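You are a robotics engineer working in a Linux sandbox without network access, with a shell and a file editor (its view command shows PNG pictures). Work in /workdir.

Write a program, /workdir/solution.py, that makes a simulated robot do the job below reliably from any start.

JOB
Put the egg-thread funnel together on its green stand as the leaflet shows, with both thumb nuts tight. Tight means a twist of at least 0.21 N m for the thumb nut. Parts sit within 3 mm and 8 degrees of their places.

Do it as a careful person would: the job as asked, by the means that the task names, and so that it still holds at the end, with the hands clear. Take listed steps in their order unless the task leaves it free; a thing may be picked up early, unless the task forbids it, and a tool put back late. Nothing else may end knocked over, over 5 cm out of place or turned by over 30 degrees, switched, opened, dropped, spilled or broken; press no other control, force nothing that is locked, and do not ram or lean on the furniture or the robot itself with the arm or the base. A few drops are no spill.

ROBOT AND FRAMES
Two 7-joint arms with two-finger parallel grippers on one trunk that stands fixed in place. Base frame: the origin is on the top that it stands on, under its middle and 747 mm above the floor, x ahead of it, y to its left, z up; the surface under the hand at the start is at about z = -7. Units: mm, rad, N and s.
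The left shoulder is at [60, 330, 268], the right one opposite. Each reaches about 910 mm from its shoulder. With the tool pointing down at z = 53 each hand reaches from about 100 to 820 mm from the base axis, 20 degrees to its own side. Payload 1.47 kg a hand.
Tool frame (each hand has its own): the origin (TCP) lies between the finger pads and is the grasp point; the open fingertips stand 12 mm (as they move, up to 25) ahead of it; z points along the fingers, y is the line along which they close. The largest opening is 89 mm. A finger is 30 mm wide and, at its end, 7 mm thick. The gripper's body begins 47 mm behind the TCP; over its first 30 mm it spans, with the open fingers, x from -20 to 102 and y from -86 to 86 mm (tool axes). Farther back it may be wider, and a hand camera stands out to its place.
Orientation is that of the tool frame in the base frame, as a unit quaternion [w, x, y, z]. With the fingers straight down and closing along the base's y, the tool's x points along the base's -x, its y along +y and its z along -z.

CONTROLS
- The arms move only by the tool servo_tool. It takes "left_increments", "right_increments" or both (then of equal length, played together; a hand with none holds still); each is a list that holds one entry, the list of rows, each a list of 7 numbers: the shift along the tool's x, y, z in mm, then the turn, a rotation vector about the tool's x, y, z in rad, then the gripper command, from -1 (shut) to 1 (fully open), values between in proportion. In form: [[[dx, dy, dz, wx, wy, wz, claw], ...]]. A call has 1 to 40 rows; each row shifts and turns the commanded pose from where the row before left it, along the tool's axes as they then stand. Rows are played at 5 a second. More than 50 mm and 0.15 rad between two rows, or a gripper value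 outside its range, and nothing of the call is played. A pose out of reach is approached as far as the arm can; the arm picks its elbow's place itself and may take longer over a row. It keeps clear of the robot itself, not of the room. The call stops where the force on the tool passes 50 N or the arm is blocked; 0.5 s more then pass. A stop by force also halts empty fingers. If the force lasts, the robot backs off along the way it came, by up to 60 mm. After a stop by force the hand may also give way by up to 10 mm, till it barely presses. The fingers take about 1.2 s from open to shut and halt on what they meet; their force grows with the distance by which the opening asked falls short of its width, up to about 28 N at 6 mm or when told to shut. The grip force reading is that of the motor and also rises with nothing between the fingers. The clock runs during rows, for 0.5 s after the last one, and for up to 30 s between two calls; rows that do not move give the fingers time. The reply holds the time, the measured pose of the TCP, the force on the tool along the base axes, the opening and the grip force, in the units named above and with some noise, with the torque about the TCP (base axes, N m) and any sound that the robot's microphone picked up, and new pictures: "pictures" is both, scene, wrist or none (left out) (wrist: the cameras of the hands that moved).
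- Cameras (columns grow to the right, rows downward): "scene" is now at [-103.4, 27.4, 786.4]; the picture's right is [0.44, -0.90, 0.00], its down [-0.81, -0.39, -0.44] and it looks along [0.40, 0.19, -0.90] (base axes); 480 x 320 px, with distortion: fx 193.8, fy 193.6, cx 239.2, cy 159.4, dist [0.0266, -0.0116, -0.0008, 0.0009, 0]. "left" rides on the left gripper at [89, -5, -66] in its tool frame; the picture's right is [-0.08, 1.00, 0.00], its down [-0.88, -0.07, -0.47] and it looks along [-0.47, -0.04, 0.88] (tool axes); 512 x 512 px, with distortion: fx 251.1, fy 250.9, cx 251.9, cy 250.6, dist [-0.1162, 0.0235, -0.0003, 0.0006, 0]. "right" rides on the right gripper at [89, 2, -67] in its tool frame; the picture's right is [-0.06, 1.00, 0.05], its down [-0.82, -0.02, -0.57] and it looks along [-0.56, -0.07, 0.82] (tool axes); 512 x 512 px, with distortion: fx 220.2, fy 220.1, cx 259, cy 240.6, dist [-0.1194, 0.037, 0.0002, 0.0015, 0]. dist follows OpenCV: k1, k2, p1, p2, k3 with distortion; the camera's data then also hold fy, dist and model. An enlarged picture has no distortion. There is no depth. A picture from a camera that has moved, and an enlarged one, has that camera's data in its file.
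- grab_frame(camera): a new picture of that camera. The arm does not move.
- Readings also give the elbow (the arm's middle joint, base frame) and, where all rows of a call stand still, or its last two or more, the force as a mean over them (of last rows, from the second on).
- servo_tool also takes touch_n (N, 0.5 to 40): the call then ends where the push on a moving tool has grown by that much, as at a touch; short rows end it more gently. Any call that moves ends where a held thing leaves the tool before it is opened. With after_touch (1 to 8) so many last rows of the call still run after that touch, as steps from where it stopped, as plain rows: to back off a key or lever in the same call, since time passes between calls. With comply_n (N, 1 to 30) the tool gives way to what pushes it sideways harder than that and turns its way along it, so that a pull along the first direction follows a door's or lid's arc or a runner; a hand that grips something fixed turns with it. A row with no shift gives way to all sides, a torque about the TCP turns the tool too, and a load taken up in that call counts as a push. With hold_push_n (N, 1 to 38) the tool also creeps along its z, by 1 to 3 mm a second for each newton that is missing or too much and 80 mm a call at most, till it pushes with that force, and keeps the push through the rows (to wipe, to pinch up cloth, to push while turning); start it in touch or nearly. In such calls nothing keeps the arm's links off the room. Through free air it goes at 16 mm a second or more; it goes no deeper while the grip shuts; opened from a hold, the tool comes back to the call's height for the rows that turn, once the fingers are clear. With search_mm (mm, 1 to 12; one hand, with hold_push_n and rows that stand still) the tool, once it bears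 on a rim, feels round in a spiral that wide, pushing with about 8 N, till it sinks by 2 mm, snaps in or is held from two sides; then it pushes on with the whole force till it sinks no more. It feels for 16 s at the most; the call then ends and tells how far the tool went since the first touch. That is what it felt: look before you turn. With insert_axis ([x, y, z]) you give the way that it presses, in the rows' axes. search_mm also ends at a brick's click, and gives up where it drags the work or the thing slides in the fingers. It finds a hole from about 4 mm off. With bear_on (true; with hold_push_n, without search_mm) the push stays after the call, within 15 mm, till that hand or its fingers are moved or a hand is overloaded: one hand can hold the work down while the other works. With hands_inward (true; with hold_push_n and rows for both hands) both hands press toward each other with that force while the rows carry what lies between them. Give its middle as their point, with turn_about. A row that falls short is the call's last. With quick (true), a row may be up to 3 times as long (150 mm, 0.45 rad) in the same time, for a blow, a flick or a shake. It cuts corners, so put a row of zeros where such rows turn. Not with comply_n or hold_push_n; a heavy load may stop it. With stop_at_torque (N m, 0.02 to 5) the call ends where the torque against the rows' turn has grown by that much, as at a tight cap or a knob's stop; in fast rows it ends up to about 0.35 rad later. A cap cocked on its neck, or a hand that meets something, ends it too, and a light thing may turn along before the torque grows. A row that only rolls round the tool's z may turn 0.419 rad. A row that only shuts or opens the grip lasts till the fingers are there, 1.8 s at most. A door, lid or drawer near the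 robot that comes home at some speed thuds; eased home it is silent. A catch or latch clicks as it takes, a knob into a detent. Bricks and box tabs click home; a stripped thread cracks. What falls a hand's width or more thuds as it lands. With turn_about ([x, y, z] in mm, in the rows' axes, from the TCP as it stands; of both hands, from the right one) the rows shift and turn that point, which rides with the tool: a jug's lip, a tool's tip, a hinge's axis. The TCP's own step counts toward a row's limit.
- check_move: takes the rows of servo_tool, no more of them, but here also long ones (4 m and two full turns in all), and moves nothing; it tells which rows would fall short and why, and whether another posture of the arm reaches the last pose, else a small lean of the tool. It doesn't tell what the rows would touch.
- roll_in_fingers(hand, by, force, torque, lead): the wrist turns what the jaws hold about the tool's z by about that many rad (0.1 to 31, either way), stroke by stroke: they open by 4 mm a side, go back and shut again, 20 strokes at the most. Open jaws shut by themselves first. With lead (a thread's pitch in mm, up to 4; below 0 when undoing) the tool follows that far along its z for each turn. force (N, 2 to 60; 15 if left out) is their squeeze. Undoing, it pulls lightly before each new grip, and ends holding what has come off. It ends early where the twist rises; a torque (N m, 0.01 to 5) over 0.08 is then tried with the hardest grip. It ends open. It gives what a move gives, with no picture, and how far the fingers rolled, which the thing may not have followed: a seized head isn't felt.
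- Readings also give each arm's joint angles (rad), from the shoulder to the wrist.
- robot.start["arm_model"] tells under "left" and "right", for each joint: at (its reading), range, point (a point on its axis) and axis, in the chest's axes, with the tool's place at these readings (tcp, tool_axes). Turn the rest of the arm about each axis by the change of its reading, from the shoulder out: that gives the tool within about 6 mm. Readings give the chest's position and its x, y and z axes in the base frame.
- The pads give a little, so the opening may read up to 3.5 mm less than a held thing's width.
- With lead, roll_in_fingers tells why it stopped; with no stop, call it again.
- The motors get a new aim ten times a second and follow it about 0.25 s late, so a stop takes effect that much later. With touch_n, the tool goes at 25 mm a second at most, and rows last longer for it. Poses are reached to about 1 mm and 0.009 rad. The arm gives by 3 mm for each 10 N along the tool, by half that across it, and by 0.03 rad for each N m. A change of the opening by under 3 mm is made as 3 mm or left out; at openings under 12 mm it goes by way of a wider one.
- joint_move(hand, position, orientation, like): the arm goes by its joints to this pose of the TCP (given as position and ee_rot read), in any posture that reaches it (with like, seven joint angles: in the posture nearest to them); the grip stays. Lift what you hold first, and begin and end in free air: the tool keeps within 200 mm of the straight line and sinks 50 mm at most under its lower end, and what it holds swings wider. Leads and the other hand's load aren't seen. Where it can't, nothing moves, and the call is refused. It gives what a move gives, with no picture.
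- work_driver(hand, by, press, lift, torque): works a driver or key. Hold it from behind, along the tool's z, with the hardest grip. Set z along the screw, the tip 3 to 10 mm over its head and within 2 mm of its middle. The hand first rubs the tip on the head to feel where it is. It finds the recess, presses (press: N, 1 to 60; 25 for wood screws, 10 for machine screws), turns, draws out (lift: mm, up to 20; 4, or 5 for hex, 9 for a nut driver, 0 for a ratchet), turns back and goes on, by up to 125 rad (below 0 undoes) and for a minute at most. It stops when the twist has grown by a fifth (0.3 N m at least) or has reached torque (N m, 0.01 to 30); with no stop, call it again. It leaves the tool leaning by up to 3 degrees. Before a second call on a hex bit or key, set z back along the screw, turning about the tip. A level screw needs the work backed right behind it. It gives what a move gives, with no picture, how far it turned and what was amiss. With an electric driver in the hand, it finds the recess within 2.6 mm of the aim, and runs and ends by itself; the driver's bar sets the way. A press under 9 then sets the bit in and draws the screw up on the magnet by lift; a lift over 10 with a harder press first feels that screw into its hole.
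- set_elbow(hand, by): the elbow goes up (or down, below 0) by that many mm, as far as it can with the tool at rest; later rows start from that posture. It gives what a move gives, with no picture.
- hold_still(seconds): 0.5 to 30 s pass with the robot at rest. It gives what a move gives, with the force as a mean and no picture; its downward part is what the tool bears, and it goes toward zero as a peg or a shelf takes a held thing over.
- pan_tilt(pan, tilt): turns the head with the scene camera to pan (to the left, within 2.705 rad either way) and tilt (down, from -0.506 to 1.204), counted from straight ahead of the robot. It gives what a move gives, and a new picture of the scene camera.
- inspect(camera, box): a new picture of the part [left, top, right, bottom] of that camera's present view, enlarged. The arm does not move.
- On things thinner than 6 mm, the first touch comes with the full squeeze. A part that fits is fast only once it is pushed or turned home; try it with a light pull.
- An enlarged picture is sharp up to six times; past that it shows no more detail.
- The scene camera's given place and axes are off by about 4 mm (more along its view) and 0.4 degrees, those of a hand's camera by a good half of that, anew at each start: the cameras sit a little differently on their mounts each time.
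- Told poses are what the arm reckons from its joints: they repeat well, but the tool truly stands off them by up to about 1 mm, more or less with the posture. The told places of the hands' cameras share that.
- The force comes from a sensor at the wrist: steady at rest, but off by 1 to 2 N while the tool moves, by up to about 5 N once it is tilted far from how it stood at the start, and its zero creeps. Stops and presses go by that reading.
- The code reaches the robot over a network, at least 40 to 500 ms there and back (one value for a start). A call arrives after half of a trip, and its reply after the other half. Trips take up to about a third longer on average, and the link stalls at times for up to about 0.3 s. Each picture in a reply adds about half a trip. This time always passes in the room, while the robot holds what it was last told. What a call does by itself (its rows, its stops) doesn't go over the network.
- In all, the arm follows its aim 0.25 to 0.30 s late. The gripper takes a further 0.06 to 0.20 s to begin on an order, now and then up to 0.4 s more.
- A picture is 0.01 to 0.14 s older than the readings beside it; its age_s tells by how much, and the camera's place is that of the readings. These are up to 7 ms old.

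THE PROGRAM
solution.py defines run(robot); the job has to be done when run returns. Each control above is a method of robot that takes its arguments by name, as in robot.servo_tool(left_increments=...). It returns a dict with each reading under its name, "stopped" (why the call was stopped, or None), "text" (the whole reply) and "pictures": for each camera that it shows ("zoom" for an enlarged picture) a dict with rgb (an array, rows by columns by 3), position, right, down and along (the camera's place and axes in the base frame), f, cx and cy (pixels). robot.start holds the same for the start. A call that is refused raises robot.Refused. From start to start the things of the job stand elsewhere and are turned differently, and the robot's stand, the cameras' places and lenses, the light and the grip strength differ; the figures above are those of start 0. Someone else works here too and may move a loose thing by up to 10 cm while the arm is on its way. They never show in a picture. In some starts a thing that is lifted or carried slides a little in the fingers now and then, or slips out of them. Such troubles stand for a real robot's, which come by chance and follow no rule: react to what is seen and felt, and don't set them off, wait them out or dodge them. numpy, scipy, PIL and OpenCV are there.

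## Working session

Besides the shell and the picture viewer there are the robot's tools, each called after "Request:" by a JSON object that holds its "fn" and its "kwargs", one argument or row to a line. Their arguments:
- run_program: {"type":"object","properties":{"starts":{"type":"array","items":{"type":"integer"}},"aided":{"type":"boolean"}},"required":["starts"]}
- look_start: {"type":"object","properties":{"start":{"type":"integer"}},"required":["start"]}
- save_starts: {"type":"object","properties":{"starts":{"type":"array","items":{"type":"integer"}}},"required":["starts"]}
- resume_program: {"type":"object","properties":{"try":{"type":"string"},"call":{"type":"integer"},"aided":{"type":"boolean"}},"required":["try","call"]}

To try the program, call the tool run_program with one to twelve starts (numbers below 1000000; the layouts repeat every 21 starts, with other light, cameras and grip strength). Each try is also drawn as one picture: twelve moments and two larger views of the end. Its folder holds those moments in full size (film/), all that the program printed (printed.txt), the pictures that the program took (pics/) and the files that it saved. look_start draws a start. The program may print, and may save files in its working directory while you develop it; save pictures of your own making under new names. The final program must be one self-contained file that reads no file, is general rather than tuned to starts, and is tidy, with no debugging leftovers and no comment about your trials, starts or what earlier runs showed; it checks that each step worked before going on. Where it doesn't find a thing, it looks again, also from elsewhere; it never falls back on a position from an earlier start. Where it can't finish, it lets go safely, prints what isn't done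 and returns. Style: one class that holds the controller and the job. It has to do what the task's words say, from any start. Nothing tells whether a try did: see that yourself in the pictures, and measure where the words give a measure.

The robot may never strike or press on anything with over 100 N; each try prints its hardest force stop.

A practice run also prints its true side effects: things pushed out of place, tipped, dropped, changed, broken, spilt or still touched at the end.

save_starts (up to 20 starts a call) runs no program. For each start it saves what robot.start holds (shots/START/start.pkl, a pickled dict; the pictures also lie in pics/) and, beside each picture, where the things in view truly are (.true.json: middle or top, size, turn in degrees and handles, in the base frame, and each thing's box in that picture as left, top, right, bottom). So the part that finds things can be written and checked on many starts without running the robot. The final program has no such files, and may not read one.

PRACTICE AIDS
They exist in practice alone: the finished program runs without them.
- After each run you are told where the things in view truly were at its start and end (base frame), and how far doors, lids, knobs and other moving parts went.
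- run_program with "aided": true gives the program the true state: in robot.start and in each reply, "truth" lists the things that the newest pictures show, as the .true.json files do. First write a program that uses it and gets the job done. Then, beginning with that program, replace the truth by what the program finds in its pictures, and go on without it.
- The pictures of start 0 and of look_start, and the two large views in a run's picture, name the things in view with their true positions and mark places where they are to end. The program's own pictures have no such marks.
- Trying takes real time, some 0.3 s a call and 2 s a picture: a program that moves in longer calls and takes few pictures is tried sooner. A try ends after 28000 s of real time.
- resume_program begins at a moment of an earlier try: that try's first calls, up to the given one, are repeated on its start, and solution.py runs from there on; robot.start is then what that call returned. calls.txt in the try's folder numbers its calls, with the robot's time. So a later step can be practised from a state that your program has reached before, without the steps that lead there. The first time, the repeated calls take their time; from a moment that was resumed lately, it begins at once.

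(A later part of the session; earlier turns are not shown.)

```bash
cd /workdir; cat src/f_motion.py src/g_find.py
```

```text
class FunnelAssembler:
    """Drives the robot through the job. A step that goes wrong raises RuntimeError and is tried again."""

    def __init__(self, robot):
        self.robot = robot
        self.readings = dict(robot.start)
        self.random = np.random.default_rng(0)
        self.arms = {hand: self.make_arm(hand) for hand in HANDS}
        self.things = []
        self.table = shift(300, 0, 0)
        self.surveyed = False

    def make_arm(self, hand):
        tool = self.tool(hand)
        chain = make_chain(self.readings["arm_model"][hand], np.array(self.readings["chest position"]))
        return SimpleNamespace(chain=chain, aim=tool, claw=1.0, load=None, grip=None, way_out=None, parks=None,
                               mount_error=shift(),
                               mount=inverse(tool) @ camera_pose(self.readings["pictures"][hand]))

    # Readings and plain moves

    def call(self, control, **arguments):
        try:
            reply = getattr(self.robot, control)(**arguments)
        except self.robot.Refused as refusal:
            raise RuntimeError(f"{control} was refused: {refusal}") from None
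        self.readings.update(reply)
        return reply

    def tool(self, hand):
        pose = shift(*self.readings[hand + "_position"])
        pose[:3, :3] = Rotation.from_quat(np.roll(self.readings[hand + "_ee_rot"], -1)).as_matrix()
        return pose

    def joints(self, hand):
        return np.array(self.readings[hand + "_joint angles"])

    def opening(self, hand):
        return self.readings[hand + "_grip_width"]

    def rows(self, hand, goal, step):
        """Rows that lead in a straight line from the commanded pose to the goal."""
        arm = self.arms[hand]
        change = inverse(arm.aim) @ goal
        offset, angle = change[:3, 3], turn_vector(change)
        count = int(np.clip(np.ceil(max(norm(offset) / step, norm(angle) / 0.1)), 1, 40))
        return [[*(offset @ turn(*angle * k / count)[:3, :3] / count).tolist(), *(angle / count).tolist(), arm.claw]
                for k in range(count)]

    def slide(self, hand, goal, step=20.0, touch=None):
        """Moves the tool straight to the goal. Tells whether it got there rather than stopping at a touch."""
        options = {"touch_n": touch} if touch else {}
        reply = self.call("servo_tool", **{hand + "_increments": [self.rows(hand, goal, step)]}, **options)
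        missed = norm((self.tool(hand) - goal)[:3, 3]) > 4
        self.arms[hand].aim = self.tool(hand) if reply["stopped"] or missed else goal
        if reply["stopped"] and not (touch and "changed by as much" in reply["stopped"]):
            raise RuntimeError(f"the {hand} hand was stopped: {reply['stopped']}")
        if missed and not reply["stopped"]:
            raise RuntimeError(f"the {hand} hand fell short")
        return not reply["stopped"]

    def set_opening(self, hand, width):
        arm = self.arms[hand]
        arm.claw = float(np.clip(width / 44.4 - 1, -1, 1))
        self.call("servo_tool", **{hand + "_increments": [[[0.0] * 6 + [arm.claw]]]})

    # Keeping clear

    def solids(self, *but):
        """Everything that a hand may meet but the arms, as (shape, pose) pairs."""
        level = self.table[2, 3] if self.surveyed else 0.0
        fixed = [(MAST, shift()), (WALLS, self.table), (GROUND, shift(z=level))]
        fixed += [(ARM_FOOT, shift(*arm.chain.shoulder[:2])) for arm in self.arms.values()]
        held = [arm.load for arm in self.arms.values()]
        return fixed + [(thing.kind.shape, thing.pose) for thing in self.things
                        if not any(thing is other for other in (*but, *held))]

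    def body(self, hand, joints=None):
        """Balls round a whole arm and its hand."""
        inner, outer, tool = arm_balls(self.arms[hand].chain, self.joints(hand) if joints is None else joints)
        tool = self.tool(hand) if joints is None else tool[0]
        return np.vstack([inner[0], outer[0], carried(tool, hand_balls(self.opening(hand)))])

    def gaps(self, hand, joints, balls, solids, other):
        """The clearance of each posture, with these balls on the tool and the other arm's balls where given."""
        inner, outer, tool = arm_balls(self.arms[hand].chain, joints)
        far = np.concatenate([outer, carried(tool, balls)], 1)
        moving = np.concatenate([inner[:, 8:], far], 1)
        gaps = [clearance(moving, solids), ball_clearance(moving, other),
                ball_clearance(far[:, 6:], inner[:, :13]) + 5]
        if not self.surveyed:
            gaps.append(np.min(far[..., 2] - far[..., 3], 1) - TALLEST)
        return np.min(gaps, 0)

    def tool_balls(self, hand):
        """Balls round a hand as it is and round what it holds."""
        arm = self.arms[hand]
        balls = [finger_balls(self.opening(hand))[::3], palm_balls(self.opening(hand))]
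        if arm.load:
            balls.append(carried(arm.grip, as_balls(arm.load.kind)))
        return np.vstack(balls)

    def route(self, hand, goal):
        """Postures that lead from the arm's present one to the goal through free air."""
        chain, start = self.arms[hand].chain, self.joints(hand)
        room = self.tool_balls(hand), self.solids(), self.body(other_hand(hand))
        lifted = [nearest(chain, shift(z=rise) @ forward(chain, end)[3][0], end)
                  for end in (start, goal) for rise in (70, 150, 250)]
        sweep, form, roll = grid(np.arange(-2.4, 1.7, 0.4), range(len(EASY_BENDS)), (start[6], goal[6], 0))
        stops = np.vstack([q for q in lifted if q is not None] + [easy_postures(sweep, *EASY_BENDS[form].T, 0, roll)])
        nodes = np.vstack([start, goal, stops[self.gaps(hand, stops, *room) > 25]])
        lengths = norm((nodes[:, None] - nodes) * JOINT_WEIGHTS) + 0.2

        def free(a, b):
            path = np.linspace(a, b, int(norm((b - a) * JOINT_WEIGHTS) / 0.04) + 3)
            gaps, height = self.gaps(hand, path, *room), forward(chain, path)[3][:, 2, 3]
            gone = np.linspace(0, 1, len(path)) * norm((b - a) * JOINT_WEIGHTS)
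            need = np.minimum(np.minimum(gaps[0] + 50 * gone, gaps[-1] + 50 * gone[::-1]) - 2, 25)
            return np.all(gaps >= need) and height.min() > min(height[0], height[-1]) - 35

        queue, routes = [(0, 0, 0, 0)], {}
        for _ in range(600):
            while queue and queue[0][2] in routes:
                heapq.heappop(queue)
            if not queue or 1 in routes:
                break
            _, length, node, before = heapq.heappop(queue)
            if node == 0 or free(nodes[before], nodes[node]):
                routes[node] = routes.get(before, []) + [node]
                for after, more in enumerate(lengths[node]):
                    heapq.heappush(queue, (length + more + lengths[after, 1] * (after != 1), length + more, after, node))
        if 1 not in routes:
            raise RuntimeError(f"no free way for the {hand} arm")
        return nodes[routes[1]]

    def travel(self, hand, goal):
        """Takes an arm to a posture by its joints, in hops that are short enough to keep to the route."""
        arm = self.arms[hand]
        stops = self.route(hand, goal)
        for a, b in zip(stops, stops[1:]):
            for joints in np.linspace(a, b, int(np.abs(b - a)[:6].max() / 1.3) + 2)[1:]:
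                pose = forward(arm.chain, joints)[3][0]
                reply = self.call("joint_move", hand=hand, position=pose[:3, 3].tolist(), like=joints.tolist(),
                                  orientation=np.roll(Rotation.from_matrix(pose[:3, :3]).as_quat(), 1).tolist())
                arm.aim = self.tool(hand) if reply["stopped"] else pose
                if reply["stopped"]:
                    raise RuntimeError(f"the {hand} arm was stopped: {reply['stopped']}")
                if unlike(arm.chain, self.joints(hand), joints)[0] > 0.8:
                    raise RuntimeError(f"the {hand} arm took another posture")

    def choose_parks(self):
        """Gives each arm postures of rest, first those that are turned as far to its own side as there is room."""
        sweep, form = grid(np.arange(-2.4, 0.5, 0.2), range(3))
        choices = easy_postures(sweep, *EASY_BENDS[form].T)
        for hand, arm in self.arms.items():
            gaps = self.gaps(hand, choices, palm_balls(89), self.solids(), MAST_BALLS)
            order = np.argsort(3 * np.abs(sweep + 1.6) + form - np.minimum(gaps, 45))
            arm.parks = choices[order[:max(np.sum(gaps > 30), 1)]]
            inner, outer, tool = arm_balls(arm.chain, arm.parks)
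            arm.park_balls = np.concatenate([inner, outer, carried(tool, palm_balls(89))], 1)

    def park_gaps(self, hand, joints):
        """How far each park of the other arm is from this one in all of these postures."""
        inner, outer, tool = arm_balls(self.arms[hand].chain, joints)
        busy = np.concatenate([inner, outer, carried(tool, palm_balls(60))], 1)
        return ball_clearance(self.arms[other_hand(hand)].park_balls, busy.reshape(-1, 4))

    def park(self, hand, gaps=0.0):
        """Sends an arm to the best of its parks, given their gaps from the other arm's work."""
        arm = self.arms[hand]
        there = unlike(arm.chain, arm.parks, self.joints(hand)) < 0.3
        merit = np.minimum(gaps, 80) - 0.5 * np.arange(len(arm.parks))
        if not there[np.argmax(merit + 20 * there)]:
            self.travel(hand, arm.parks[np.argmax(merit)])

    # Looking

    def view(self, camera, picture):
        balls = [self.body(hand)[:-2 if hand == camera else None] for hand in HANDS]
        view = make_view(camera, picture, np.vstack(balls + [MAST_BALLS]))
        if camera in HANDS:
            view.eye = view.told @ self.arms[camera].mount_error
        return view

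    def look(self, hand):
        return self.view(hand, self.call("grab_frame", camera=hand)["pictures"][hand])

    def find_table(self):
        views = [self.view("scene", self.call("pan_tilt", pan=pan, tilt=1.1)["pictures"]["scene"]) for pan in (-0.6, 0.6)]
        for view in views:
            read_colours(view, self.table)
        found = search(TABLE, FLAT, views, shift(325), (225, 500), 1)
        if not found:
            raise RuntimeError("the table wasn't found")
        self.table = found[0][1] @ turn(z=np.pi * (found[0][1][0, 0] < 0))

    def outlooks(self, hand, spots):
        """Random postures high over the table, their cameras' places, and which of the spots each would show."""
        arm, other = self.arms[hand], self.body(other_hand(hand))
        spans = (-2.4, 1.7), (-1.1, 0.3), (1.3, 2.6), (-0.6, 0.6), (-2.8, 2.8)
        joints = easy_postures(*(self.random.uniform(*span, 900) for span in spans))
        joints = joints[self.gaps(hand, joints, self.tool_balls(hand), self.solids(), other) > 30]
        inner, outer, tools = arm_balls(arm.chain, joints)
        eyes, shows = tools @ arm.mount, []
        for eye, balls in zip(eyes, np.concatenate([inner, outer], 1)):
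            (x, y, z), way = local(eye, spots).T, eye[:3, 3] - spots
            shows.append((np.abs(x) < 0.8 * z) & (np.abs(y + 0.3 * z) < 0.5 * z) & (norm(way) < 600)
                         & (unit(way)[:, 2] > 0.72)
                         & ~behind_balls(eye[:3, 3], spots, np.vstack([balls, other[:27], MAST_BALLS]), 8))
        return joints, eyes[:, :3, 3], np.array(shows)

    def survey(self):
        """Views from above, so chosen that each spot of the table within reach shows from two sides."""
        x, y = grid(np.linspace(-390, 390, 27), np.linspace(-625, 625, 43))
        spots = placed(self.table, np.c_[x, y, 0 * x + 8])
        reach = np.min([norm((spots - arm.chain.shoulder)[:, :2]) for arm in self.arms.values()], 0)
        spots = spots[(reach < 680) & (reach > 65)]
        worth, views = np.full(len(spots), 3.0), []
        for hand in HANDS:
            self.park(other_hand(hand))
            joints, eyes, shows = self.outlooks(hand, spots)
            shows[:, spots[:, 1] < 0] &= hand == "right"
            while (shows @ worth).max() > 27:
                best = np.argmax(shows @ worth / (3 + norm((joints - self.joints(hand)) * JOINT_WEIGHTS)))
                seen = shows[best].copy()
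                shows[norm(eyes - eyes[best]) < 120] &= ~seen
                with suppress(RuntimeError):
                    self.travel(hand, joints[best])
                    views.append(self.look(hand))
                    worth[seen] //= 3
        return views

    def of_kind(self, kind):
        return [thing for thing in self.things if thing.kind is kind]

    def prepare(self, views, *but):
        """Readies views for a search, with all known things but these taken out."""
        for view in views:
            read_colours(view, self.table)
        for shape, pose in self.screens(*but):
            cover(views, shape, pose)

    def screens(self, *but):
        """Everything that may hide something from a camera but what the views' own balls cover."""
        return self.solids(*but)[3:]

    def guesses(self, kind, views, area, reach, count):
        """Scores and rough poses for a kind of thing. The plate rest is mostly hidden under what lies on it."""
        if kind is not REST:
            return [guess for rest in kind.rests for guess in search(kind, rest, views, area, reach, count)]
        under = [shift(z=area[2, 3] - thing.pose[2, 3]) @ thing.pose for thing in self.of_kind(PLATE) + self.of_kind(GASKET)]
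        return [(0.5, shift(*np.mean(under, 0)[:3, 3] - pose[:3, 3]) @ pose @ turn(z=yaw) @ shift(x))
                for pose in under for yaw, x in zip(*grid(np.linspace(-0.3, 0.3, 5), (-12, 0, 12)))]

    def candidates(self, kind, views, area, reach, count, *but):
        """Things of a kind that the views show in an area, the likeliest first and none inside a known thing."""
        scene, rated = self.screens(*but), []
        for score, pose in self.guesses(kind, views, area, reach, count):
            thing = make_thing(kind, pose)
            fit([thing], views, scene, LOOSE if kind is LEAFLET else LEVEL, np.array([0.5, 0.25, 0.1]) * kind.grain)
            thing.score = score
            rated.append((score + 2 * thing.support, thing))
        found = []
        for rating, thing in sorted(rated, key=lambda pair: -pair[0]):
            core = np.r_[middle(thing), 0].reshape(1, 1, 4)
            if clearance(core, scene + [(kind.shape, other.pose) for other in found])[0] > 2:
                found.append(thing)
        return found

    def identify(self, kinds, views):
        """Adds to the known things those of these kinds that are missing and that the views show."""
        for kind in kinds:
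            missing = sum(entry is kind for entry in INVENTORY) - len(self.of_kind(kind))
            if missing:
                self.last = self.candidates(kind, views, self.table, (400, 635), 4 * missing)
                self.note(kind, missing)
                for thing in self.last[:missing]:
                    self.things.append(thing)
                    cover(views, kind.shape, thing.pose)

    def calibrate(self, views):
        """Finds how the cameras sit on the hands, and the table's level, from the large things in many views."""
        things = [thing for thing in self.things if thing.kind not in (LEAFLET, REST)]
        errors = fit(things, views, self.screens(*things), LEVEL, (2.5, 1.5, 1), mount_slack=np.repeat((2.5, 0.004), 3))
        for hand, arm in self.arms.items():
            arm.mount_error = arm.mount_error @ errors[hand]
        self.table[2, 3] = np.median([min(thing.pose[2, 3] - rest[2, 3] for rest in thing.kind.rests[:1]) for thing in things if thing.kind is not RACK])
```

```bash
cd /workdir; cat src/h_plan.py; cat dev/e6.py; cat dev/t10.py; cat dev/fake.py
```

```text
    # Planning

    def stance(self, hand, path, solids):
        """The easiest clear postures along a straight path of tool poses and their cost, or None."""
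        chain = self.arms[hand].chain
        joints = postures(chain, path[0])
        joints = joints[np.argsort(strain(chain, joints))[:60]]
        if not len(joints):
            return None
        column = self.arms[other_hand(hand)].park_balls[0, :8]
        gaps = self.gaps(hand, joints, palm_balls(60)[6:], solids, column)
        costs = strain(chain, joints) + 15 / np.maximum(gaps, 1)
        for first in joints[np.argsort(costs + 1000 * (gaps < 6))[:min(np.sum(gaps >= 6), 9):3]]:
            way = [first]
            for pose in path[1:]:
                way.append(nearest(chain, pose, way[-1]) if way[-1] is not None else None)
            if way[-1] is not None and np.abs(np.diff(way, axis=0)).max() < 0.5:
                way = np.array(way)
                gap = min(self.gaps(hand, way, palm_balls(60)[6:], solids, column).min(), self.park_gaps(hand, way).max())
                stretch = max(1.1 - way[:, 3].min(), 0)
                if gap >= 6:
                    return way, strain(chain, way).max() + 15 / gap + 3 * stretch
        return None

    def grasps(self, thing):
        """Ways to pick a thing up, roughly the best first."""
        grip, solids = thing.kind.grip, self.solids(thing)
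        poses, costs = holds(grip)
        tools = thing.pose @ poses
        fits = clearance(carried(poses, finger_balls(grip.width + 1)), [(thing.kind.shape, FLAT)]) > -0.5
        fits &= (tools[:, 2, 2] < -0.4) & (np.abs(tools[:, 2, 1]) < 0.3)
        poses, costs, tools = poses[fits], costs[fits], tools[fits]
        choices = []
        for opening, narrow in ((grip.width + 16, 0), (grip.width + 8, 1.5)):
            balls = np.vstack([finger_balls(opening), finger_balls(grip.width), palm_balls(opening) + (0, 0, 0, 3)])
            gaps = clearance(carried(tools, balls), solids)
            sideways = clearance(carried(tools, balls), solids[:2] + solids[3:])
            choices += [(costs[i] + narrow + 5 / sideways[i], i, opening, balls) for i in np.flatnonzero(gaps > 1.2)]
        for cost, i, opening, balls in sorted(choices, key=lambda choice: choice[0]):
            load = carried(inverse(poses[i]), as_balls(thing.kind))
            for way in (UP, unit(UP - tools[i, :3, 2]), -tools[i, :3, 2]):
                path = shift(*np.outer(way, np.linspace(0, HOVER, 10))) @ tools[i]
                if clearance(carried(path[1:], balls), solids).min() > 2 and clearance(carried(path[1:], load), solids).min() > -1.5:
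                    for hand in HANDS:
                        found = self.stance(hand, path[::3], solids)
                        tried = sum(hand == other and np.abs(hold - poses[i])[:3, :3].max() < 0.2 for other, hold in thing.failed)
                        if found:
                            yield Move(hand, poses[i], thing.pose, opening, way * HOVER, found[0], cost + found[1] + 1.5 * tried)
                    break

    def placing(self, thing, hand, hold, seats, entry, drop):
        """The best way to bring a thing that is held like this down to one of these seats, or None."""
        width, solids = thing.kind.grip.width, self.solids(thing)
        opening = width + (6 if thing.kind is SPOUT else 14)
        balls = np.vstack([finger_balls(opening), finger_balls(thing.kind.grip.squeezed or width), palm_balls(opening) + (0, 0, 0, 3)])
        rises = np.arange(0, drop + 0.1, 1.5)
        gaps = clearance(carried((shift(z=rises)[:, None] @ seats @ hold).reshape(-1, 4, 4), balls), solids).reshape(len(rises), -1)
        best = None
        for seat, column in zip(seats, gaps.T):
            if column.max() > 0.7:
                low = np.argmax(column > 0.7)
                path = shift(z=np.linspace(rises[low], entry + CLEAR, 7)) @ seat @ hold
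                found = clearance(carried(path, balls), solids).min() > 0.5 and self.stance(hand, path[::3], solids)
                cost = found and found[1] + rises[low] / 6 + 0.1 * found[0][0, 6] ** 2
                if found and (best is None or cost < best.cost):
                    best = Move(hand, hold, seat, opening, rises[low] * UP, found[0], cost)
        return best

    def seats(self, step):
        """The poses in which a step's part may sit on its host."""
        yaws = np.linspace(0, 2 * np.pi, 16 if is_round(step.kind) else 2, False)
        return self.of_kind(step.host)[0].pose @ step.seat @ turn(z=yaws)

    def seating(self, thing, hand, hold, step):
        """The best way to seat a part that is held like this, or None. A nut must lie on the tool's axis."""
        if step.kind is NUT and (hold[2, 2] > -0.995 or norm(hold[:2, 3]) > 3):
            return None
        return self.placing(thing, hand, hold, self.seats(step), step.entry, step.drop)

    def direct_grasp(self, thing, step, choices=4):
        """The best way to pick a part up from which it can go straight to its seat, or None."""
        plans = []
        for grasp in islice(self.grasps(thing), 60):
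            seating = self.seating(thing, grasp.hand, grasp.hold, step)
            if seating:
                plans.append(grasp._replace(cost=grasp.cost + seating.cost))
            if len(plans) == choices:
                break
        return min(plans, key=lambda plan: plan.cost, default=None)

    def free_spots(self, *but):
        """Poses on the table that are far from everything and easy to reach, the best first."""
        x, y = grid(np.arange(-360, 361, 30), np.arange(-570, 571, 30))
        spots = self.table @ shift(x, y)
        room = clearance(carried(spots, np.array([(0, 0, 10, 0)])), self.solids(*but)[:2] + self.screens(*but), 130)
        reach = np.array([norm((spots[:, :3, 3] - arm.chain.shoulder)[:, :2]) for arm in self.arms.values()])
        merit = room - 0.5 * np.abs(reach.min(0) - 370) - 0.2 * np.maximum(reach.max(0) - 650, 0)
        chosen = []
        for i in np.argsort(-merit)[:150]:
            if room[i] > 45 and all(norm((spots[i] - spot)[:3, 3]) > 100 for spot in chosen):
                chosen.append(spots[i])
        return chosen[:5]

    def laying_down(self, thing, hand, hold, step=None):
        """A way to lay a held thing on the table, where given so that a new grip serves the step, or None."""
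        solids = self.solids(thing)
        for spot in self.free_spots(thing):
            options = []
            for yaw in np.linspace(0, 2 * np.pi, 8, False):
                pose = spot @ turn(z=yaw) @ thing.kind.rests[0]
                if clearance(carried(pose[None], as_balls(thing.kind)), solids[:2] + solids[3:])[0] > 20:
                    rolls = np.linspace(0, 2 * np.pi, 8 if thing.kind is SPOUT else 1, False)
                    options.append(self.placing(thing, hand, hold, pose @ turn(z=rolls), 0, 4))
            for move in sorted(filter(None, options), key=lambda move: move.cost)[:3]:
                moved, thing.pose = thing.pose, levelled(thing.kind, move.pose)
                serves = step is None or self.direct_grasp(thing, step, 1)
                thing.pose = moved
                if serves:
                    return move
        return None

    def plan_grasp(self, thing, step):
        """A way to pick a part up, for its seat if that can be done and else for laying it down elsewhere."""
        grasp = self.direct_grasp(thing, step)
        if grasp is None or grasp.cost > 12:
            for other in sorted(islice(self.grasps(thing), 8), key=lambda move: move.cost):
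                if (grasp is None or other.cost < grasp.cost - 9) and self.laying_down(thing, other.hand, other.hold, step):
                    return other, False
        if grasp is None:
            raise RuntimeError(f"no grip for the {thing.kind.name}")
        return grasp, True


def run(robot):
    import pickle,time
    np.set_printoptions(precision=2,suppress=True,linewidth=200)
    job=FunnelAssembler(robot); log=[]; truth={}
    call=job.call
    def spy(control,**a):
        r=call(control,**a)
        for t in r.get('truth') or []: truth[(t['name'],tuple(t['centre']))]=t
        return r
    job.call=spy
    view=job.view
    def spy_view(camera,picture):
        v=view(camera,picture); log.append((camera,dict(picture),v.balls)); return v
    job.view=spy_view
    for h in HANDS:
        T=job.tool(h); job.slide(h,shift(z=max(345-T[2,3],0))@T,40); job.set_opening(h,30)
    job.find_table(); job.choose_parks(); print(job.table[:2,3],[a.park for a in job.arms.values()])
    try: job.survey()
    except RuntimeError as e: print('ERROR',e)
    pickle.dump(dict(log=log,truth=list(truth.values()),table=job.table),open('survey.pkl','wb'))
    print(len(log),'views',len(truth),'things')
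exec(open('/workdir/dev/fake.py').read())
K={k.name:k for k in INVENTORY}
def world(s):
    W=pickle.load(open(f'/workdir/dev/worlds/world{s}.pkl','rb')); job=FunnelAssembler(Fake(s)); job.table=W['table']; job.surveyed=True
    job.things=[make_thing(K[n],levelled(K[n],P)) for n,P in W['things']]
    for t in job.things:
        if t.kind.grip:
            r=min(t.kind.rests,key=lambda r:abs(r[2,3]+job.table[2,3]-t.pose[2,3])+50*abs(r[2,2]-t.pose[2,2])); t.pose[2,3]=r[2,3]+job.table[2,3]
        elif t.kind in (STAND,REST): t.pose[2,3]=job.table[2,3]
    job.choose_parks(); return job
def desc(T): return 'p%.0f'%np.degrees(np.arcsin(np.clip(T[2,0],-1,1)))
if __name__=='__main__':
  for s in map(int,sys.argv[1:]):
    job=world(s); out=[]; t0=time.time()
    for step in STEPS:
        t=[t for t in job.of_kind(step.kind) if not t.seated][0]
        try:
            g,direct=job.plan_grasp(t,step); tag=''
            if not direct:
                tag='REGRASP%s(%s %s %.1f)'%(middle(t)[:2].round(),g.hand[0],desc(t.pose@g.hold),g.cost); m=job.laying_down(t,g.hand,g.hold,step); t.pose=levelled(t.kind,m.pose); g,_=job.plan_grasp(t,step)
            m=job.seating(t,g.hand,g.hold,step)
            out.append('%s%s:%s %s>%s%s c%.1f'%(tag,step.kind.name.split()[-1][:3],g.hand[0],desc(t.pose@g.hold),desc(m.pose@g.hold),'^%.0f'%m.way[2] if m.way[2] else '',g.cost)); t.pose=m.pose
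        except RuntimeError as e: out.append('FAIL %s %s'%(t.kind.name,middle(t).round())); t.pose=job.seats(step)[0]
        t.seated=True
    print(s,' | '.join(out),'%.0f s'%(time.time()-t0),flush=True)
import glob,pickle,time,sys,json
import os; ALL='/tmp/all%d.py'%(os.getpid()%4); open(ALL,'w').write(''.join(open(f).read() for f in sorted(glob.glob('/workdir/src/[a-y]_*.py'))))
exec(open('/workdir/dev/lib.py').read())
exec(compile(open(ALL).read(),ALL,'exec'))
NAMES={n:{k.name:k for k in INVENTORY}[k.name] for n,k in NAMES.items()}
np.set_printoptions(precision=2,suppress=True,linewidth=200)
class Fake:
    class Refused(Exception): pass
    def __init__(s,n):
        s.start=pickle.load(open(f'/workdir/shots/{n}/start.pkl','rb')); s.st=dict(s.start); s.hops=0
        s.ch={h:make_chain(s.start['arm_model'][h],np.array(s.start['chest position'])) for h in HANDS}
    def put(s,h,q,T=None):
        T=forward(s.ch[h],q)[3][0] if T is None else T
        s.st.update({h+'_joint angles':list(q),h+'_position':list(T[:3,3]),h+'_ee_rot':list(np.roll(Rotation.from_matrix(T[:3,:3]).as_quat(),1)),'stopped':None}); return dict(s.st)
    def joint_move(s,hand,position,orientation,like): s.hops+=1; return s.put(hand,np.array(like))
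    def servo_tool(s,**a):
        h='left' if 'left_increments' in a else 'right'; q=np.array(s.st[h+'_joint angles']); T=shift(*s.st[h+'_position']); T[:3,:3]=Rotation.from_quat(np.roll(s.st[h+'_ee_rot'],-1)).as_matrix()
        for r in a[h+'_increments'][0]:
            T=T@shift(*r[:3])@turn(*r[3:6]); n=nearest(s.ch[h],T,q)
            if n is None: print('fake: no posture')
            else: q=n
        s.st[h+'_grip_width']=44.4*(r[6]+1); return s.put(h,q,T)
    def pan_tilt(s,**a): return dict(s.st)
    def grab_frame(s,**a): return dict(s.st)
```

```bash
cd /workdir; cat dev/lib.py; cat dev/t9.py; ls dev dev/worlds runs; cat src/build.py; ls runs/010_start1 runs/010_start1/pics | head -80
```

```text
import glob,pickle,time,sys,json
for f in sorted(glob.glob('/workdir/src/[a-e]_*.py')): exec(compile(open(f).read(),f,'exec'))
np.set_printoptions(precision=2,suppress=True,linewidth=200)
def draw(im,view,P,col,sc=1,r=1):
    for u in pixels(view,P):
        if np.abs(u).max()<2000: cv2.circle(im,tuple(np.round(((u+.5)*sc-.5)*16).astype(int).tolist()),int(r*16),col,-1,cv2.LINE_AA,4)
def bgr(view): return np.clip(np.exp(view.tone)-15,0,255).astype(np.uint8)[:,:,::-1].copy()
def sheet(ims,cols,path='/tmp/a.png',sc=1):
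    h=max(i.shape[0] for i in ims); w=max(i.shape[1] for i in ims); rows=-(-len(ims)//cols)
    M=np.zeros((rows*h,cols*w,3),np.uint8)
    for k,i in enumerate(ims): M[k//cols*h:k//cols*h+i.shape[0],k%cols*w:k%cols*w+i.shape[1]]=i
    cv2.imwrite(path,cv2.resize(M,None,fx=sc,fy=sc,interpolation=cv2.INTER_AREA))
def yaw_of(T): return np.degrees(np.arctan2(T[1,0],T[0,0]))
def dataset(n):
    import glob
    d=pickle.load(open(glob.glob(f'/workdir/runs/01[23]_start{n}/survey.pkl')[0],'rb'))
    d['views']=[make_view(c,p,b) for c,p,b in d['log']]
    return d
NAMES={'drip pan':PAN,'spout plate':PLATE,'gasket':GASKET,'copper funnel':FUNNEL,'brass spout':SPOUT,'yolk sieve':SIEVE,'funnel lid':LID,'thumb nut':NUT,'funnel stand':STAND,'leaflet':LEAFLET,'spout rack':RACK,'plate rest':REST}
def true_level(truth): return np.mean([t['foot_top_z'][0] for t in truth if t['name'] in('drip pan','copper funnel','yolk sieve','funnel lid','thumb nut','funnel stand')])
def true_pose(t,level):
    k=NAMES[t['name']]; c=t['centre']; Z=turn(z=np.radians(t['yaw']))
    if k is LEAFLET: return shift(c[0],c[1],level)@Z@shift(0,-29.5)@k.rests[0]
    if k is SPOUT: return shift(*c)@shift(z=-20.5)
    if k is RACK and 45<t['tilt']<135: return shift(*c)@Z@turn(x=np.pi/2)@shift(z=-18)
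    return shift(c[0],c[1],level+18*(k in(PLATE,GASKET)))@Z
def crop(v,c,rad,shapes=(),size=400,gain=1.2,pts=()):
    c=np.array(c,float); u=pixels(v,c[None])[0]; k=rad*v.focal[0]/norm(v.eye[:3,3]-c); sc=size/(2*k)
    M=np.array([[sc,0,size/2-u[0]*sc],[0,sc,size/2-u[1]*sc]]); im=cv2.warpAffine(np.clip(bgr(v)*gain,0,255).astype(np.uint8),M,(size,size),flags=cv2.INTER_CUBIC)
    for P,col in [(placed(T,skin(sh,8)),(0,255,255)) for sh,T in shapes]+list(pts):
        for p in pixels(v,P):
            q=M@np.r_[p,1]
            if np.abs(q).max()<2000: cv2.circle(im,(int(q[0]*16),int(q[1]*16)),16,col,-1,cv2.LINE_AA,4)
    return im
exec(open('/workdir/dev/fake.py').read())
for s in map(int,sys.argv[1:]):
    t0=time.time(); d=dataset(s); lv=true_level(d['truth']); views=d['views'][2:]
    job=FunnelAssembler(Fake(s)); job.table=d['table']@shift(z=-5); out=[]
    def err(th):
        tr=[t for t in d['truth'] if NAMES[t['name']] is th.kind]
        if th.kind is LEAFLET: return th.pose[:3,3]-true_pose(tr[0],lv)[:3,3]
        return min((middle(th)-t['centre'] for t in tr),key=norm)
    def note(k,n): out.append('%s '%(k.name.split()[-1][:4])+' '.join('%s%.0f:%.0f'%('|' if i==n else '',100*th.score+200*th.support,norm(err(th))) for i,th in enumerate(job.last[:n+1]) if i>=n-1 or norm(err(th))>6))
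    job.note=note
    job.prepare(views); job.identify([LEAFLET,STAND,GASKET,FUNNEL,PLATE,RACK,PAN,SIEVE,LID],views); job.calibrate(views)
    job.prepare(views); job.identify([REST,NUT,SPOUT],views)
    E=np.array([err(t) for t in job.things if t.kind not in (LEAFLET,REST,SPOUT)])
    print(s,'; '.join(out),'lv %.1f'%(job.table[2,3]-lv),'%.0f s'%(time.time()-t0),flush=True)
    pickle.dump(dict(things=[(t.kind.name,t.pose) for t in job.things],table=job.table,mounts={h:a.mount_error for h,a in job.arms.items()}),open(f'/tmp/world{s}.pkl','wb'))
dev:
base.py
dims.py
e1.py
e2.py
e3.py
e4.py
e5.py
e6.py
fake.py
kin.py
layouts.py
lib.py
meas.py
t1.py
t10.py
t2.py
t3.py
t4.py
t5.py
t6.py
t7.py
t8.py
t9.py
util.py
vis.py
worlds

dev/worlds:
world0.pkl
world1.pkl
world10.pkl
world11.pkl
world12.pkl
world13.pkl
world14.pkl
world15.pkl
world16.pkl
world17.pkl
world18.pkl
world19.pkl
world2.pkl
world3.pkl
world4.pkl
world5.pkl
world6.pkl
world7.pkl
world8.pkl
world9.pkl

runs:
002_start1
003_start1
004_start1
006_start1
007_start1
008_start1
009_start1
010_start1
011_start10
011_start14
012_start0
012_start1
012_start2
012_start3
012_start4
012_start5
012_start6
012_start7
012_start8
012_start9
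013_start10
013_start11
013_start12
013_start13
013_start14
013_start15
013_start16
013_start17
013_start18
013_start19
import sys,glob
extra=sys.argv[1:]
files=sorted(glob.glob('/workdir/src/[a-y]_*.py'))+(extra or ['/workdir/src/z_run.py'])
open('/workdir/solution.py','w').write(''.join(open(f).read() for f in files))
runs/010_start1:
calls.txt
film
film.png
pics
printed.txt
solution.py

runs/010_start1/pics:
000_left.json
000_left.png
000_right.json
000_right.png
000_scene.json
000_scene.png
040_right.json
040_right.png
041_zoom.json
041_zoom.png
046_right.json
046_right.png
047_zoom.json
047_zoom.png
062_left.json
062_left.png
063_zoom.json
063_zoom.png
068_left.json
068_left.png
069_zoom.json
069_zoom.png
085_right.json
085_right.png
086_zoom.json
086_zoom.png
091_right.json
091_right.png
092_zoom.json
092_zoom.png
106_left.json
106_left.png
108_zoom.json
108_zoom.png
112_left.json
112_left.png
113_zoom.json
113_zoom.png
126_left.json
126_left.png
127_zoom.json
127_zoom.png
132_left.json
132_left.png
133_zoom.json
133_zoom.png
147_right.json
147_right.png
148_zoom.json
148_zoom.png
153_right.json
153_right.png
154_zoom.json
154_zoom.png
157_right.json
157_right.png
158_zoom.json
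158_zoom.png
160_right.json
160_right.png
161_zoom.json
161_zoom.png
174_right.json
174_right.png
175_zoom.json
175_zoom.png
179_right.json
179_right.png
180_zoom.json
180_zoom.png
192_right.json
```

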